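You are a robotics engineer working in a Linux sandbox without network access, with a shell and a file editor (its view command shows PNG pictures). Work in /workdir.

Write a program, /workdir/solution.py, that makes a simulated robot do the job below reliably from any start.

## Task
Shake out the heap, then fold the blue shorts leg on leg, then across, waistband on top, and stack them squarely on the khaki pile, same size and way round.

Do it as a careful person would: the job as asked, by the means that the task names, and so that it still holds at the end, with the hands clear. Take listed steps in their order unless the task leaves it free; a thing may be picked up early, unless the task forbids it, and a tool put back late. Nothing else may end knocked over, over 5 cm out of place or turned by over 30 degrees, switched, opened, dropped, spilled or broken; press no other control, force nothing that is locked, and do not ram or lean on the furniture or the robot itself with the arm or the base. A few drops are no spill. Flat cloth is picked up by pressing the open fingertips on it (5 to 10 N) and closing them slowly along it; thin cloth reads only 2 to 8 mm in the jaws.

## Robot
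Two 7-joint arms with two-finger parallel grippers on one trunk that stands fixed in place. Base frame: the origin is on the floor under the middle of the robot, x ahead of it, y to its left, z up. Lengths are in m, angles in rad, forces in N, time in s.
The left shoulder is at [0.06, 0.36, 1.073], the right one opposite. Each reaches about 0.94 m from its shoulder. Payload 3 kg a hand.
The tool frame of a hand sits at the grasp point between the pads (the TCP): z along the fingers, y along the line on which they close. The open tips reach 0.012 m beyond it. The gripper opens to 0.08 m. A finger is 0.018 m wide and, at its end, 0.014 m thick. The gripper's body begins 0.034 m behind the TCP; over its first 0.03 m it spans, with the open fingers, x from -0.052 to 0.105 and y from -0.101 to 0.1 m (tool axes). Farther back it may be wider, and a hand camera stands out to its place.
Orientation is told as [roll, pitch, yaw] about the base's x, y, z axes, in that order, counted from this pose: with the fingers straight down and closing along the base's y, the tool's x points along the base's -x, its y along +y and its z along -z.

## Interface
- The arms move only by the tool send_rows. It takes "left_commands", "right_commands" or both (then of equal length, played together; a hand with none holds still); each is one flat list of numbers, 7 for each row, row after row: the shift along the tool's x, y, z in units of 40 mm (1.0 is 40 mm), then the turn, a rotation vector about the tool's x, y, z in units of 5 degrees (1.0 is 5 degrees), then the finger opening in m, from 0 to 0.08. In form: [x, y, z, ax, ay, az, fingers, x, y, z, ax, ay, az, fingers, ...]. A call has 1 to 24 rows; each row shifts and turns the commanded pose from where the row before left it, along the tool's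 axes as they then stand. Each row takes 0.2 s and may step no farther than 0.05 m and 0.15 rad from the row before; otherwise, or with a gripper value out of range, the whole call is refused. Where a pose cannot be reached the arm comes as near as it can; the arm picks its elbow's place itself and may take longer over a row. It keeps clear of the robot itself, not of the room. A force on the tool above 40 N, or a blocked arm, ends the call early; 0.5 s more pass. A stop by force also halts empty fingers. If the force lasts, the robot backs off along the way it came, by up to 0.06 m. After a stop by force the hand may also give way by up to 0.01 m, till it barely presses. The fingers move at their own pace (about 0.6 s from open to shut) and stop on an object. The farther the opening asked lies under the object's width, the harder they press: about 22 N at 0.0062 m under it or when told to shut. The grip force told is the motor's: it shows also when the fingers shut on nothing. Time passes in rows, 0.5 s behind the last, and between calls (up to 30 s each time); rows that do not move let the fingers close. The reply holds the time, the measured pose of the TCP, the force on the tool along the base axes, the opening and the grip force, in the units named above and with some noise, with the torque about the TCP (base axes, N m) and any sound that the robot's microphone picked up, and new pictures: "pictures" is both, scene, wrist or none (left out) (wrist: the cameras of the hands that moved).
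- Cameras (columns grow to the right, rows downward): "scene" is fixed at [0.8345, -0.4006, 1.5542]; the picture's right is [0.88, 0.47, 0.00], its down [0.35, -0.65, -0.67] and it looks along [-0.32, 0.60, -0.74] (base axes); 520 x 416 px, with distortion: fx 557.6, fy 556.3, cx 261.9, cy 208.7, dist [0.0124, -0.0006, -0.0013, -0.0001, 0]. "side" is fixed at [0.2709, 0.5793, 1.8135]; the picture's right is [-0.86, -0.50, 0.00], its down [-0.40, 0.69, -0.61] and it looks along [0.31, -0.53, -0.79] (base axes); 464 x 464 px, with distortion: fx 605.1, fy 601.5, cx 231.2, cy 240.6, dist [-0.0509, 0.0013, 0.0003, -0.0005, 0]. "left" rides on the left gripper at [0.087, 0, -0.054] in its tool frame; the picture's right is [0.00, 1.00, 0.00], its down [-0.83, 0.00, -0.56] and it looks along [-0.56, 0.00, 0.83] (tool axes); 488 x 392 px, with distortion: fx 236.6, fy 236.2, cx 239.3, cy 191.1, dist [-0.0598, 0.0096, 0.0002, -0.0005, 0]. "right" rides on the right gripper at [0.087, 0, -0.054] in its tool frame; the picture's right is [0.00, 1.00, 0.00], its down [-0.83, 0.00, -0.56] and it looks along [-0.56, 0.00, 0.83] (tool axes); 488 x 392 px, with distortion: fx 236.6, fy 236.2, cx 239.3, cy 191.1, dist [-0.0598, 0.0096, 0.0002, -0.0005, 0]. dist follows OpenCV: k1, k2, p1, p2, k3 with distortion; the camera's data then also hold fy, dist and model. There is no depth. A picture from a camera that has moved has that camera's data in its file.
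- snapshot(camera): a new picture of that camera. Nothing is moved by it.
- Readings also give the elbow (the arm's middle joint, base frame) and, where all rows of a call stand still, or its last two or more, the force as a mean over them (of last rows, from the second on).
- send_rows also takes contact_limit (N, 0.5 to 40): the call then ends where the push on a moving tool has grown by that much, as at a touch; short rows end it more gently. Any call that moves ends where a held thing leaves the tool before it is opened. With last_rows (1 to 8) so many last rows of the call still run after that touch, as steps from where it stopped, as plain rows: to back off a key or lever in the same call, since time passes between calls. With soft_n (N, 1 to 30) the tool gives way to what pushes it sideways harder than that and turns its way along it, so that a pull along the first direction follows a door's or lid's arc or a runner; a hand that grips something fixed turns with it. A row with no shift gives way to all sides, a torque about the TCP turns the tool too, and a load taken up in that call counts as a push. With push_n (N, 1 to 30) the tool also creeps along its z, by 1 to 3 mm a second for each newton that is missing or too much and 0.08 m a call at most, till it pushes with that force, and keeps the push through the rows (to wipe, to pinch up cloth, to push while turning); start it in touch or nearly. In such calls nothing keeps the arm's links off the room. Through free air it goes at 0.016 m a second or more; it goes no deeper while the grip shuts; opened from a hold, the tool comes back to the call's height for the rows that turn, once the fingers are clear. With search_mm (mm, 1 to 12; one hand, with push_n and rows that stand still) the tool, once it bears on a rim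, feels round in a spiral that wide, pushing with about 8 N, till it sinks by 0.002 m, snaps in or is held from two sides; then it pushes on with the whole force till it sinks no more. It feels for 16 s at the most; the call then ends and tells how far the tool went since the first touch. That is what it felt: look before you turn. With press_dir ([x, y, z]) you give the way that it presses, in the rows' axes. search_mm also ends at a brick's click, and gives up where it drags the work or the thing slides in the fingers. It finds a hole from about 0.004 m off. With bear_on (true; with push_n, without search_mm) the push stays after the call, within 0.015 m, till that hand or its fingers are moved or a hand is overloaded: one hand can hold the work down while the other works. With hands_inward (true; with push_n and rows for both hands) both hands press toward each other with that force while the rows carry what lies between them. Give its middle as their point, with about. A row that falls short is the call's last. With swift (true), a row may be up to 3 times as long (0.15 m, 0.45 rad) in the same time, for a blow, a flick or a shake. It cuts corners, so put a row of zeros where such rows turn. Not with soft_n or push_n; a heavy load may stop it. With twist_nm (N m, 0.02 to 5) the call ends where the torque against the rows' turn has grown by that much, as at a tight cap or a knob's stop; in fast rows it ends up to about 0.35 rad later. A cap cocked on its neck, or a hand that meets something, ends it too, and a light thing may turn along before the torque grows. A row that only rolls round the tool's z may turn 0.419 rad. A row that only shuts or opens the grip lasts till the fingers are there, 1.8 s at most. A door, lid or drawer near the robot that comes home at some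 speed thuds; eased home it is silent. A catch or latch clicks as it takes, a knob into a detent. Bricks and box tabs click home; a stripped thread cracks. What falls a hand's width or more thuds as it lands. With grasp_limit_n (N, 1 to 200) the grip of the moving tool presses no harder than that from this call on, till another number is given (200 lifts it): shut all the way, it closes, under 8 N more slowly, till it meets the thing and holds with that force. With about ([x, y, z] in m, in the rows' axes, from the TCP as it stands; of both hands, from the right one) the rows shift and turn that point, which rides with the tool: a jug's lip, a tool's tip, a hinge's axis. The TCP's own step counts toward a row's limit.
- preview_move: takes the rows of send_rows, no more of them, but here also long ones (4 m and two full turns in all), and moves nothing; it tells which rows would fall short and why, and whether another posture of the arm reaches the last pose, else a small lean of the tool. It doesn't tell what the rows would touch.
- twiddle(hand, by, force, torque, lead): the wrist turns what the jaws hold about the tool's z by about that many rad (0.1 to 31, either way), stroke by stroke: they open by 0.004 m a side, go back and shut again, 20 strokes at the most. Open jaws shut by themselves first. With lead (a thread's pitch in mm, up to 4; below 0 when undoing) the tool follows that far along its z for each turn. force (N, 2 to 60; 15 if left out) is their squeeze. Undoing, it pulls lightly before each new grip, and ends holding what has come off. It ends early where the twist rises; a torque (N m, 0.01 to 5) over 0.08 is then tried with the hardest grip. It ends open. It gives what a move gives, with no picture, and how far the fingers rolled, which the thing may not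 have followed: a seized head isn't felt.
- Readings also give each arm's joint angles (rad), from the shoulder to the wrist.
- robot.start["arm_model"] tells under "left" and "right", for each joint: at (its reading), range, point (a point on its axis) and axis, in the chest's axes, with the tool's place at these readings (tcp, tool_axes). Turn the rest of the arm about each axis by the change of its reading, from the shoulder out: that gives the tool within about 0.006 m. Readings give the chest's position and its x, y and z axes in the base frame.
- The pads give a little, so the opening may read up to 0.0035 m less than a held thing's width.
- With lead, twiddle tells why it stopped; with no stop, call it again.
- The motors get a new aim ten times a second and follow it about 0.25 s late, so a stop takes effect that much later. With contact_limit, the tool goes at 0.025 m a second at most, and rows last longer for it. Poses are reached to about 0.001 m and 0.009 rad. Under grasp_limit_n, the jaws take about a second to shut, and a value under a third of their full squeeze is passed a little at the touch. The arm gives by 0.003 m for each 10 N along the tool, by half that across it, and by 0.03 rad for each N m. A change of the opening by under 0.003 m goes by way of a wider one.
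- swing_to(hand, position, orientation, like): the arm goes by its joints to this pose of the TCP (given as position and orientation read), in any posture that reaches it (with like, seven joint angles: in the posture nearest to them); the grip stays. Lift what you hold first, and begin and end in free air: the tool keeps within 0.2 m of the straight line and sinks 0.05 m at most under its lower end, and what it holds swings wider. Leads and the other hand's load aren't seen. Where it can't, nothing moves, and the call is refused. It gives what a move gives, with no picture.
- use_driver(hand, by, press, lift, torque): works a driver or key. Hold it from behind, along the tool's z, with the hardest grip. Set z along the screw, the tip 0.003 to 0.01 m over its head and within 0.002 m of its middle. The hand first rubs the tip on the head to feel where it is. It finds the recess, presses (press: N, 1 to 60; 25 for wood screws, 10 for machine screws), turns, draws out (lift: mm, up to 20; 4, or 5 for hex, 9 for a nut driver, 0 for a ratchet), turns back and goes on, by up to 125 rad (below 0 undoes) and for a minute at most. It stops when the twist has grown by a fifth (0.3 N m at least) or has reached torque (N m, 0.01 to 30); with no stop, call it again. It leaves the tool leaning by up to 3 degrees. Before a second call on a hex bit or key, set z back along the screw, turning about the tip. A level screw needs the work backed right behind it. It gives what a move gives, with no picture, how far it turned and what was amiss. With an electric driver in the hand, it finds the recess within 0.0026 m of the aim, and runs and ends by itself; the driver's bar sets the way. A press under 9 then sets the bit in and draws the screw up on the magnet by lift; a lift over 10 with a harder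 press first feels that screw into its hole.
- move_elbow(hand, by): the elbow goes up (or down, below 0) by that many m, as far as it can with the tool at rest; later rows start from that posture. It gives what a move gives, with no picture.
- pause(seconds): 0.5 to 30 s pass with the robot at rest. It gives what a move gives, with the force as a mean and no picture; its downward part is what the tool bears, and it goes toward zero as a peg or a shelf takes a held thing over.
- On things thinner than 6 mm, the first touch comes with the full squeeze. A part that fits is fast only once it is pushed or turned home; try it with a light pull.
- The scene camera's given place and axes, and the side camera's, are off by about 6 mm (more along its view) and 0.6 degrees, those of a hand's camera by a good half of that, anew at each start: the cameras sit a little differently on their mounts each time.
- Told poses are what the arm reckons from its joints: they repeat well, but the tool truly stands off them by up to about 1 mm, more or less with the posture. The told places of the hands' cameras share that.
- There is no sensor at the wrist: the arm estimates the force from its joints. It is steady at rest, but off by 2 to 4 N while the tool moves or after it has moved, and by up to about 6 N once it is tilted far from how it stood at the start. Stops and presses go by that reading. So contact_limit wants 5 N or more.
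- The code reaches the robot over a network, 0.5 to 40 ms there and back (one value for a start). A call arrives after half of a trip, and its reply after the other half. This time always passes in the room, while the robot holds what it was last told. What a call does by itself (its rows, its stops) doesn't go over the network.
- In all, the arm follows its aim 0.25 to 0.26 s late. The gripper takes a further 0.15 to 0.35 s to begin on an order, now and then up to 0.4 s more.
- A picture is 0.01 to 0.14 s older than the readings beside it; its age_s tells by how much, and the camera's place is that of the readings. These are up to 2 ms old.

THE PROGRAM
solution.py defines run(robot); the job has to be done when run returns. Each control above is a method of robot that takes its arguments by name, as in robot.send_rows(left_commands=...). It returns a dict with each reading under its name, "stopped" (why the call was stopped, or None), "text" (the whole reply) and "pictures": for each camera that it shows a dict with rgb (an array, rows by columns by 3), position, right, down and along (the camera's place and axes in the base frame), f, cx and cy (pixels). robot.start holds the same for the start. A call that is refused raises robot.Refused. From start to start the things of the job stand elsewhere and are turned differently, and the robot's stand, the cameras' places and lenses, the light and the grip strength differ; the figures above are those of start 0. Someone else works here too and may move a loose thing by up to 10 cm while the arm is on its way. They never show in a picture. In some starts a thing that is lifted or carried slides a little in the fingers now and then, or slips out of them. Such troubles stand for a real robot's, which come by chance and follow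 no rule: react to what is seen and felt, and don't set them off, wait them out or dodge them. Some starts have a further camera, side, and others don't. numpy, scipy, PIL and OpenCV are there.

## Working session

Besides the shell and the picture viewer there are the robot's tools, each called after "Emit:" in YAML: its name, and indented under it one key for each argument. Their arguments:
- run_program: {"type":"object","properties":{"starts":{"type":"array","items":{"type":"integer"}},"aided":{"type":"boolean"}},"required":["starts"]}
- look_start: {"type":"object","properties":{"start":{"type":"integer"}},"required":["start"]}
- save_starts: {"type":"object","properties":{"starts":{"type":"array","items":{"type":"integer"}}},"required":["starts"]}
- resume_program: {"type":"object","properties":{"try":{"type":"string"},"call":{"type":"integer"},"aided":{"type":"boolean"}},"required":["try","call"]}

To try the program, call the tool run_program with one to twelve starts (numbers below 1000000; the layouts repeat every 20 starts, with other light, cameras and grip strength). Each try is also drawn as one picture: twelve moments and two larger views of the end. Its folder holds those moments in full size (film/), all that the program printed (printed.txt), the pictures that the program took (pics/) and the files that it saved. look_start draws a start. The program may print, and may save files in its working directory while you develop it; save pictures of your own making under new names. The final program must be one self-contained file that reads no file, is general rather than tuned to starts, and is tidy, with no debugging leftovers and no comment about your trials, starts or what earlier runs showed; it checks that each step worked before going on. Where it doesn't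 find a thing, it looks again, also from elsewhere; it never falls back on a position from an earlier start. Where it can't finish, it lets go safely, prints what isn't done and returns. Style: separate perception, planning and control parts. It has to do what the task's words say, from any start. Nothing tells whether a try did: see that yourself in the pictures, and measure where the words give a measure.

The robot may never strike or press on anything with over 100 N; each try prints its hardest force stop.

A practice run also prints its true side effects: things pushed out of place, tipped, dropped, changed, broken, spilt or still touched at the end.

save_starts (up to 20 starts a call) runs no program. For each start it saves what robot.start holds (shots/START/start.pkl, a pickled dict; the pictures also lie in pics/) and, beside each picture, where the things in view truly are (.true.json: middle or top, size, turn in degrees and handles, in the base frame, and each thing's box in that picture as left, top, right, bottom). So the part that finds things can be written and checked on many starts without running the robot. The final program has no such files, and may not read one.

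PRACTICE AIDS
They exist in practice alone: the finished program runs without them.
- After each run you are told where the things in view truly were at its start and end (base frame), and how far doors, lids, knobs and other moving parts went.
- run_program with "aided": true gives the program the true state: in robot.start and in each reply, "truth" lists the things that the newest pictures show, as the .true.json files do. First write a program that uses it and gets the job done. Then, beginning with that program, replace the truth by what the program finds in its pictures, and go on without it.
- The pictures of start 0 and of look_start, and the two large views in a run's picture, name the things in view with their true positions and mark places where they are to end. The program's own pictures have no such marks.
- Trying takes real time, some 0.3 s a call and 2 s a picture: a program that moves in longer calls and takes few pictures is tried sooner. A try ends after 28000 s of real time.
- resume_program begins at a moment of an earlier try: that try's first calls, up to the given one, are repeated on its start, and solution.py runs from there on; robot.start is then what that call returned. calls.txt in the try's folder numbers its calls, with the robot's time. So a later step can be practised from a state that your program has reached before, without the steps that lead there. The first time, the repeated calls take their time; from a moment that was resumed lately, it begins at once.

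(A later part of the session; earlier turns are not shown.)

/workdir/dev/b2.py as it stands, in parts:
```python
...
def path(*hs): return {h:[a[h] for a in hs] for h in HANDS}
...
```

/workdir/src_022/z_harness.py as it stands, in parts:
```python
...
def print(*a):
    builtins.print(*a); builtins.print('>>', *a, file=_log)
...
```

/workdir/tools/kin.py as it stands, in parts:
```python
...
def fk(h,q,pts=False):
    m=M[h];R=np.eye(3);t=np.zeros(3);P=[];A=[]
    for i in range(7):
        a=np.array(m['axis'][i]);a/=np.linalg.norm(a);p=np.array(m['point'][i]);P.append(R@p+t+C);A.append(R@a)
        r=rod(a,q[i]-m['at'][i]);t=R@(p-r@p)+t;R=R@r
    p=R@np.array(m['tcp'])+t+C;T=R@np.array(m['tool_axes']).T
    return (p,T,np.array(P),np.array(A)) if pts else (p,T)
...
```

```bash
cd /workdir; cat tools/kin.py; cat tools/mock2.py; cat tools/mock.py; cat tools/kv.py; cat tools/hv.py; cat tools/cl.sh
```

```text
import numpy as np,pickle,sys
sys.path.insert(0,'/workdir/dev')
from base import rpy,frame
from scipy.spatial.transform import Rotation as Rot
from scipy.optimize import least_squares
S=pickle.load(open('/workdir/shots/0/start.pkl','rb')); M=S['arm_model']; C=np.array(S['chest position'])
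def rod(a,t):
    K=np.array([[0,-a[2],a[1]],[a[2],0,-a[0]],[-a[1],a[0],0]]); return np.eye(3)+np.sin(t)*K+(1-np.cos(t))*K@K
def fk(h,q,pts=False):
    m=M[h];R=np.eye(3);t=np.zeros(3);P=[];A=[]
    for i in range(7):
        a=np.array(m['axis'][i]);a/=np.linalg.norm(a);p=np.array(m['point'][i]);P.append(R@p+t+C);A.append(R@a)
        r=rod(a,q[i]-m['at'][i]);t=R@(p-r@p)+t;R=R@r
    p=R@np.array(m['tcp'])+t+C;T=R@np.array(m['tool_axes']).T
    return (p,T,np.array(P),np.array(A)) if pts else (p,T)
def ik(h,p,R,q0=None):
    m=M[h];lo,hi=np.array(m['range']).T;q0=np.array(m['at'] if q0 is None else q0)
    def f(q):
        a,T=fk(h,q);return np.r_[a-p,0.3*Rot.from_matrix(T@R.T).as_rotvec(),0.002*(q-q0)]
    s=least_squares(f,np.clip(q0,lo+.031,hi-.031),bounds=(lo+.03,hi-.03),max_nfev=60)
    return s.x,np.linalg.norm(s.fun[:3]),np.linalg.norm(s.fun[3:6])/0.3
import sys; sys.path.insert(0,'/workdir/tools')
src=open('/workdir/tools/mock.py').read().rsplit('mod.run',1)[0]; exec(src)
s=mod
for o,h in (((0.55,0.6),15),((0.49,0.55),-12),((0.49,0.6),10)):
    print('=====',o,h)
    job=s.Job(Mock()); job.pile=s.Frame(np.array(o),np.radians(h)); job.arms.travel(s.SURVEY)
    job.fetch_pile(); print('PLACE',job.pile.origin.round(3),np.degrees(job.pile.heading).round(),job.pile.to_base([[-.139,-.158],[.139,-.158]]).round(2).tolist())
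    job.arms.travel(s.SURVEY)
    sh=s.View(list(P('018_start33/k07_assessHALF').values())).shorts
    job.fold_across(sh,s.find_half(sh))
    seq[:]=[('018_start33/k08_stack','left')]; job.look_at('left',job.pile.origin)
    job.slide_pile(job.pile_home,s.RIGHT_SIDE)
import sys,os,pickle,glob
os.chdir('/tmp'); sys.path[:0]=['/workdir/dev','/workdir/tools']
import kin, numpy as np
from scipy.spatial.transform import Rotation as Rot
src=''.join(open(f'/workdir/src/{n}.py').read() for n in('a_head','b_see','c_plan','d_ctl','e_job'))
G={'__name__':'sol'}; import types; mod=types.ModuleType('sol'); sys.modules['sol']=mod; exec(compile(src,'sol','exec'),mod.__dict__)
P=lambda f: pickle.load(open(f'/workdir/runs/{f}.pkl','rb'))['pics']
def both(f): return [(f,'left'),(f,'right')]
seq=both('017_start28/k01_shakeout')+[('017_start28/k02_shakeout','left'),('017_start28/k03_shakeout','right')]+both('017_start21/k04_turnover')+[('017_start28/k08_shakeout','right')]+both('017_start28/k04_turnover')+both('005_start0/k05_laid')+both('017_start29/k04_turnover')+both('017_start20/k19_foldlegs')+both('017_start27/k08_foldlegs')+[('016_start10/k01_pack','left'),('012_start10/k01_end','left'),('012_start10/k01_end','left')]
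class Refused(Exception): pass
class Mock:
    Refused=Refused
    def __init__(s):
        s.start=pickle.load(open('/workdir/shots/0/start.pkl','rb')); s.p={h:np.array(s.start[h+'_position']) for h in mod.HANDS}; s.R={h:mod.upright() for h in mod.HANDS}; s.g={h:0.08 for h in mod.HANDS}; s.q={h:None for h in mod.HANDS}; s.n=0
    def rep(s):
        o={'stopped':None,'clock':0}
        for h in mod.HANDS: o[h+'_position']=list(s.p[h]); o[h+'_orientation']=list(Rot.from_matrix(s.R[h]@mod.FINGERS_DOWN).as_euler('xyz')); o[h+'_joint angles']=list(s.q[h]) if s.q[h] is not None else [0]*7; o[h+'_finger_gap']=max(s.g[h],0.005)
        return o
    def send_rows(s,swift=False,**kw):
        s.n+=1; msg=''
        for h in mod.HANDS:
            rows=np.reshape(kw.get(h+'_commands',[]),(-1,7)); assert len(rows)<=24; worst=0
            for r in rows:
                assert np.linalg.norm(r[:3])*0.04<=(0.15 if swift else 0.05) and np.radians(np.linalg.norm(r[3:6])*5)<=(0.45 if swift else 0.15) and 0<=r[6]<=0.08,r
                s.p[h]=s.p[h]+s.R[h]@r[:3]*0.04; s.R[h]=s.R[h]@Rot.from_rotvec(np.radians(r[3:6]*5)).as_matrix(); s.g[h]=r[6]
                s.q[h],e1,e2=kin.ik(h,s.p[h],s.R[h],s.q[h]); worst=max(worst,e1,e2*0.1)
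            if len(rows): msg+=f' {h[0]}{len(rows)} {s.p[h].round(3)} g{s.g[h]:.3f}'+(f' !!{worst:.3f} {s.q[h].round(2)}' if worst>0.003 else '')
        print(s.n,msg,[k for k in kw if 'commands' not in k]); return s.rep()
    def swing_to(s,hand,position,orientation,like):
        s.p[hand]=np.array(position); s.R[hand]=Rot.from_euler('xyz',orientation).as_matrix()@mod.FINGERS_DOWN; s.q[hand]=kin.ik(hand,s.p[hand],s.R[hand],like)[0]; print('swing',hand,s.q[hand].round(2)); return s.rep()
    def snapshot(s,camera):
        f,c=seq.pop(0); print('   snap',camera,f,c); return {'pictures':{camera:P(f)[c]}}
mod.run(Mock())
import sys,glob,pickle,os
os.chdir('/tmp')
sys.path[:0]=['/workdir/tools','/workdir/dev']
from cam import *
from m import mont
from b2 import hand_free
def mosaic(pics,z=0.754,x0=0.2,x1=0.95,y0=-0.27,y1=0.63,res=0.002):
    xs=np.arange(x1,x0,-res); ys=np.arange(y1,y0,-res); X,Y=np.meshgrid(xs,ys,indexing='ij'); P=np.stack([X,Y,np.full_like(X,z)],-1)
    best=np.full(X.shape,1e9); out=np.zeros(X.shape+(3,),np.uint8)
    for p in pics:
        uv=proj(p,P).astype(np.float32); seen=cv2.remap(hand_free(p),uv[...,0],uv[...,1],cv2.INTER_NEAREST)>0
        seen&=((P-p['position'])@p['along'])>0.01
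        d=np.where(seen,np.linalg.norm(P-p['position'],axis=-1),1e9); im=cv2.remap(p['rgb'],uv[...,0],uv[...,1],cv2.INTER_CUBIC)
        k=d<best; out[k]=im[k]; best=np.minimum(best,d)
    out=(255*(out/255.)**0.75).astype(np.uint8)
    return out,(lambda q:(int(round((y1-q[1])/res)),int(round((x1-q[0])/res))))
def show(f,cams=None,**kw):
    d=pickle.load(open(f,'rb')); tag=f.split('_')[-1][:-4]
    if cams is None: cams=['left','right']
    im,px=mosaic([d['pics'][c] for c in cams if c in d['pics']],**kw); im=im[...,::-1].copy()
    if d['truth']:
        for i,c in enumerate(d['truth']['own_corners']):
            if c[2]<0.85: cv2.circle(im,px(c),3,(0,0,255) if i<2 else (0,255,0),-1); cv2.putText(im,str(i),px(c),0,0.5,(255,255,255))
    cv2.putText(im,f.split('/')[-2][4:]+' '+f.split('/')[-1][:-4],(3,14),0,0.5,(0,255,255)); return im
if __name__=='__main__':
    cols=int(sys.argv[1]); w=int(sys.argv[2]); fs=[f for a in sys.argv[3:] for f in sorted(glob.glob('/workdir/runs/'+a))]
    mont([show(f) for f in fs],'/workdir/view/a.png',cols,w,int(w*0.834))
import sys; sys.path.insert(0,'/workdir/tools')
from kv import *
mode=sys.argv[1]; cols=int(sys.argv[2]); fs=[f for a in sys.argv[3:] for f in sorted(glob.glob('/workdir/runs/'+a))]
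ims=[]
for f in fs:
    if mode=='half': ims.append(show(f,x0=0.27,x1=0.87,y0=-0.22,y1=0.22,res=0.0012))
    else:
        d=pickle.load(open(f,'rb')); k=d['khaki']; c=k['centre'] if k else (0.52,0.45)
        im=show(f,z=0.795,x0=c[0]-0.21,x1=c[0]+0.21,y0=c[1]-0.21,y1=c[1]+0.21,res=0.001)
        if k:
            h=np.radians(k['yaw']+90); R=np.array([[np.cos(h),np.sin(h)],[-np.sin(h),np.cos(h)]])
            q=np.array([[.139,.1585],[-.139,.1585],[-.139,-.1585],[.139,-.1585]])@R
            cv2.polylines(im,[np.int32(np.c_[210-q[:,1]*1000,210-q[:,0]*1000])],True,(0,255,255),1)
        ims.append(im)
h,w=ims[0].shape[:2]
mont(ims,'/workdir/view/a.png',cols,w,h)
#!/bin/bash
# cl.sh run from to : compact log between call numbers
awk -v a=$2 -v b=$3 '/^#/{n=substr($1,2)+0} n>=a && n<=b && !/^   q/' /workdir/runs/$1/log.txt | cut -c1-230
```

```bash
cd /workdir; cat > /tmp/st.py <<'EOF'
import sys; sys.path[:0]=['/workdir/tools','/workdir/dev']
import kin, numpy as np
m=kin.M['right']
print(np.round(m['range'],2)); 
p,T,P,A=kin.fk('right',[0,0,0,0.5,0,1,0],True)
print(np.round(P,3)); print(np.round(A,2)); print(p.round(3),T.round(2))
# stretch vs q4
rng=np.random.default_rng(0); lo,hi=np.array(m['range']).T
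sh=np.array([0.06,-0.36,1.073])
def stretch(p,T):
    f=p-0.21*T[:,2]-sh; along=f@T[:,2]; perp=np.sqrt(max(f@f-along**2,0)); return np.hypot(along,perp-0.088)
for q4 in (0.3,0.4,0.47,0.6,0.7,0.8,1.0,2.6,2.8,2.9,3.0):
    v=[]
    for _ in range(200):
        q=np.array([rng.uniform(-.5,.5),rng.uniform(0,1.2),rng.uniform(-.5,.5),q4,rng.uniform(-.3,.3),rng.uniform(1.0,2.6),0]); v.append(stretch(*kin.fk('right',q)))
    print(q4,np.percentile(v,[0,50,100]).round(3))
EOF
python /tmp/st.py
```

```text
[[-2.86  2.86]
 [-1.73  1.73]
 [-2.86  2.86]
 [ 0.1   3.04]
 [-2.86  2.86]
 [-0.58  3.12]
 [-3.65  2.08]]
[[ 0.06  -0.36   1.073]
 [ 0.06  -0.36   1.073]
 [ 0.06  -0.36   1.389]
 [ 0.142 -0.36   1.389]
 [ 0.254 -0.36   1.765]
 [ 0.254 -0.36   1.765]
 [ 0.355 -0.36   1.861]]
[[ 0.    0.    1.  ]
 [-0.    1.    0.  ]
 [-0.   -0.    1.  ]
 [-0.    1.    0.  ]
 [ 0.48  0.    0.88]
 [-0.    1.   -0.  ]
 [ 1.    0.    0.07]]
[ 0.454 -0.36   1.868] [[ 0.07 -0.    1.  ]
 [ 0.    1.    0.  ]
 [-1.    0.    0.07]]
0.3 [0.716 0.718 0.72 ]
0.4 [0.718 0.72  0.722]
0.47 [0.718 0.72  0.722]
0.6 [0.717 0.719 0.721]
0.7 [0.713 0.716 0.717]
0.8 [0.708 0.711 0.712]
1.0 [0.693 0.696 0.697]
2.6 [0.3   0.352 0.356]
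2.8 [0.238 0.29  0.293]
2.9 [0.205 0.257 0.26 ]
3.0 [0.181 0.225 0.228]
```

```bash
cd /workdir; for r in runs/022_*; do echo "== $r"; grep -B3 -A1 -E "fell short|falls short|cannot be reached|short of" $r/log.txt | cut -c1-260 | head -30; done | head -150
```

```text
== runs/022_start42
== runs/022_start43
STEP spread_by_hems after call 93 t 255.0
#94 send 10r real 5 t 259.0 L[0.4999, 0.4022, 0.8686] g0.06 F[3.0, -1.1, -2.4] R[0.7945, -0.0432, 0.8426] g0.0598 F[-0.9, -0.9, 0.6]
   q [0.695, 0.115, -0.763, 2.585, 0.166, 0.489, -0.796] [0.082, 1.449, 0.695, 0.482, -0.045, 1.36, -1.66]
>> Setback: the left arm fell short of its path.
#95 send 5r real 3 t 261.9 L[0.4993, 0.4031, 0.9772] g0.0801 F[2.5, 0.1, -0.9] R[0.793, -0.043, 0.9522] g0.0797 F[-0.5, 0.4, 1.0]
--
STEP spread_by_hems after call 98 t 264.8
#99 send 10r real 5 t 268.6 L[0.5013, 0.4022, 0.8201] g0.06 F[1.3, -0.6, 1.3] R[0.7972, -0.0435, 0.818] g0.0598 F[-1.0, 1.1, 1.8]
   q [0.609, 0.29, -0.621, 2.562, 0.482, 0.377, -1.037] [0.084, 1.497, 0.728, 0.464, -0.091, 1.314, -1.693]
>> Setback: the left arm fell short of its path.
#100 send 5r real 3 t 271.0 L[0.5004, 0.4017, 0.928] g0.0801 F[1.8, 0.3, -1.1] R[0.7972, -0.0437, 0.9268] g0.0797 F[-1.1, 0.5, 0.7]
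--
STEP spread_by_hems after call 103 t 274.4
#104 send 10r real 5 t 278.4 L[0.5006, 0.4018, 0.8687] g0.06 F[2.9, -0.4, 0.2] R[0.7987, -0.0429, 0.8396] g0.0598 F[-0.9, 0.6, 2.1]
   q [0.74, 0.12, -0.806, 2.59, 0.187, 0.475, -0.819] [0.063, 1.419, 0.679, 0.557, -0.038, 1.293, -1.665]
>> Setback: the left arm fell short of its path.
#105 send 5r real 4 t 281.5 L[0.5006, 0.4019, 0.9775] g0.0801 F[1.2, 0.7, -0.6] R[0.7982, -0.0431, 0.9481] g0.0797 F[-0.3, 0.8, 0.3]
--
STEP spread_by_hems after call 108 t 284.2
#109 send 10r real 4 t 287.4 L[0.5003, 0.4019, 0.8702] g0.06 F[2.5, -1.3, 2.7] R[0.7962, -0.043, 0.8398] g0.0598 F[-1.0, 1.0, 1.1]
   q [0.73, 0.11, -0.798, 2.595, 0.178, 0.469, -0.822] [0.082, 1.457, 0.702, 0.476, -0.058, 1.349, -1.691]
>> Setback: the left arm fell short of its path.
#110 send 5r real 2 t 289.8 L[0.501, 0.402, 0.9781] g0.0801 F[2.0, 1.0, -3.1] R[0.796, -0.0427, 0.9477] g0.0797 F[-1.0, 0.1, 1.2]
== runs/022_start44
#73 send 12r real 73 t 196.7 L[0.6141, 0.5378, 1.0996] g0.0062 F[0.4, -4.2, -0.2] R[0.579, 0.3544, 1.1001] g0.0074 F[3.4, 1.7, 0.5]
   q [0.524, -0.131, -0.885, 2.238, 0.599, 0.632, -2.623] [1.005, 1.141, 0.157, 0.431, -0.827, 1.112, -0.244]
   T [[0.596, 0.291, 0.916], [0.562, 0.37, 0.936], [0.655, 0.375, 0.871], [0.618, 0.412, 0.846]] neck [0.67, 0.549, 0.848] open 0.1 top 1.118
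>> Setback: the left arm fell short of its path.
#74 send 5r real 41 t 198.8 L[0.614, 0.5383, 1.0992] g0.0062 F[1.3, -1.6, -1.9] R[0.5794, 0.3532, 1.1102] g0.0502 F[2.9, -2.5, 1.0]
--
#103 send 4r real 49 t 263.4 L[0.4599, -0.0069, 0.9689] g0.0065 F[-1.5, 1.2, -2.0] R[0.4994, -0.095, 1.0399] g0.0797 F[2.3, -2.2, -2.0]
   q [-0.431, 0.302, 1.201, 2.199, -0.361, 0.86, 0.077] [0.555, -0.065, -0.012, 2.229, -0.002, 0.983, -1.031]
   T [[0.443, 0.055, 0.874], [0.4, 0.074, 0.824], [0.602, -0.134, 0.752], [0.598, -0.108, 0.751]] neck [0.563, -0.053, 0.752] open 0.15 top 0.979
>> Setback: the right arm fell short of its path.
STEP shake_out after call 103 t 263.4
== runs/022_start45
== runs/022_start46
== runs/022_start47
== runs/022_start48
== runs/022_start49
== runs/022_start50
== runs/022_start51
== runs/022_start52
#70 send 8r real 30 t 207.8 L[0.3366, 0.3477, 0.7945] g0.0032 F[0.5, -1.5, -0.6] R[0.7378, -0.0375, 0.8284] g0.0035 F[3.0, 0.1, 0.7]
   q [-0.55, 0.077, 0.4, 3.033, -0.627, 0.051, 0.133] [0.017, 1.121, 0.805, 1.255, -1.234, 1.234, -1.096]
   T [[0.744, -0.059, 0.821], [0.313, 0.345, 0.786], [0.689, 0.307, 0.768], [0.703, 0.32, 0.751]] neck [0.772, 0.342, 0.755] open 0.51 top 0.848
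>> Setback: the left arm fell short of its path.
#71 send 5r real 31 t 210.1 L[0.3368, 0.3478, 0.7955] g0.0496 F[0.1, -0.7, -0.8] R[0.7379, -0.038, 0.8358] g0.0496 F[1.2, 0.4, 1.7]
--
#81 send 8r real 61 t 232.6 L[0.3382, 0.3485, 0.7952] g0.0035 F[1.2, -1.5, -1.1] R[0.7266, -0.0546, 0.8261] g0.0046 F[1.3, 0.1, 0.7]
   q [-0.525, 0.072, 0.382, 3.033, -0.614, 0.054, 0.194] [-0.14, 1.105, 0.85, 1.335, -0.909, 1.093, -1.271]
   T [[0.731, -0.062, 0.815], [0.315, 0.355, 0.796], [0.688, 0.308, 0.768], [0.703, 0.32, 0.751]] neck [0.771, 0.343, 0.755] open 0.5 top 0.847
>> Setback: the left arm fell short of its path.
#82 send 5r real 40 t 234.4 L[0.3378, 0.3486, 0.7961] g0.0502 F[-1.1, -0.3, -1.0] R[0.7268, -0.0545, 0.835] g0.0499 F[0.1, -0.3, 1.0]
--
#101 send 8r real 36 t 277.2 L[0.339, 0.3522, 0.7959] g0.0038 F[0.1, -0.1, -0.1] R[0.7052, -0.0712, 0.8238] g0.0043 F[0.0, -0.1, 0.0]
   q [-0.585, 0.072, 0.421, 3.032, -0.635, 0.052, 0.161] [-0.257, 1.079, 0.911, 1.482, -0.927, 1.045, -1.23]
   T [[0.706, -0.074, 0.814], [0.319, 0.361, 0.803], [0.688, 0.307, 0.767], [0.703, 0.32, 0.751]] neck [0.771, 0.343, 0.755] open 0.5 top 0.845
>> Setback: the left arm fell short of its path.
#102 send 5r real 24 t 278.9 L[0.3389, 0.3522, 0.796] g0.0502 F[0.3, -1.4, -0.6] R[0.7048, -0.0711, 0.8327] g0.0496 F[0.0, 0.4, 0.5]
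== runs/022_start53
```

```bash
cd /workdir; ls runs/022_*/ | grep -E "HALF|check|:" | tr '\n' ' '; python tools/hv.py half 4 '022_start42/k*HALF*' '022_start44/k*HALF*' '022_start46/k*HALF*' '022_start49/k*HALF*' '022_start50/k*HALF*' '022_start53/k*HALF*'
```

```text
runs/022_start42/: k08_assessHALF.pkl k09_assessHALF.pkl k10_checkstack.pkl runs/022_start43/: runs/022_start44/: k07_assessHALF.pkl k08_assessHALF.pkl runs/022_start45/: runs/022_start46/: k14_assessHALF.pkl k15_assessHALF.pkl k16_checkstack.pkl k17_checkstack.pkl k18_checkstack.pkl k19_assessHALF.pkl runs/022_start47/: runs/022_start48/: runs/022_start49/: k07_assessHALF.pkl k08_assessHALF.pkl k09_checkstack.pkl runs/022_start50/: k10_assessHALF.pkl k11_assessHALF.pkl k12_checkstack.pkl runs/022_start51/: runs/022_start52/: k16_assessHALF.pkl k17_assessHALF.pkl runs/022_start53/: k11_assessHALF.pkl k12_assessHALF.pkl k13_checkstack.pkl 
```

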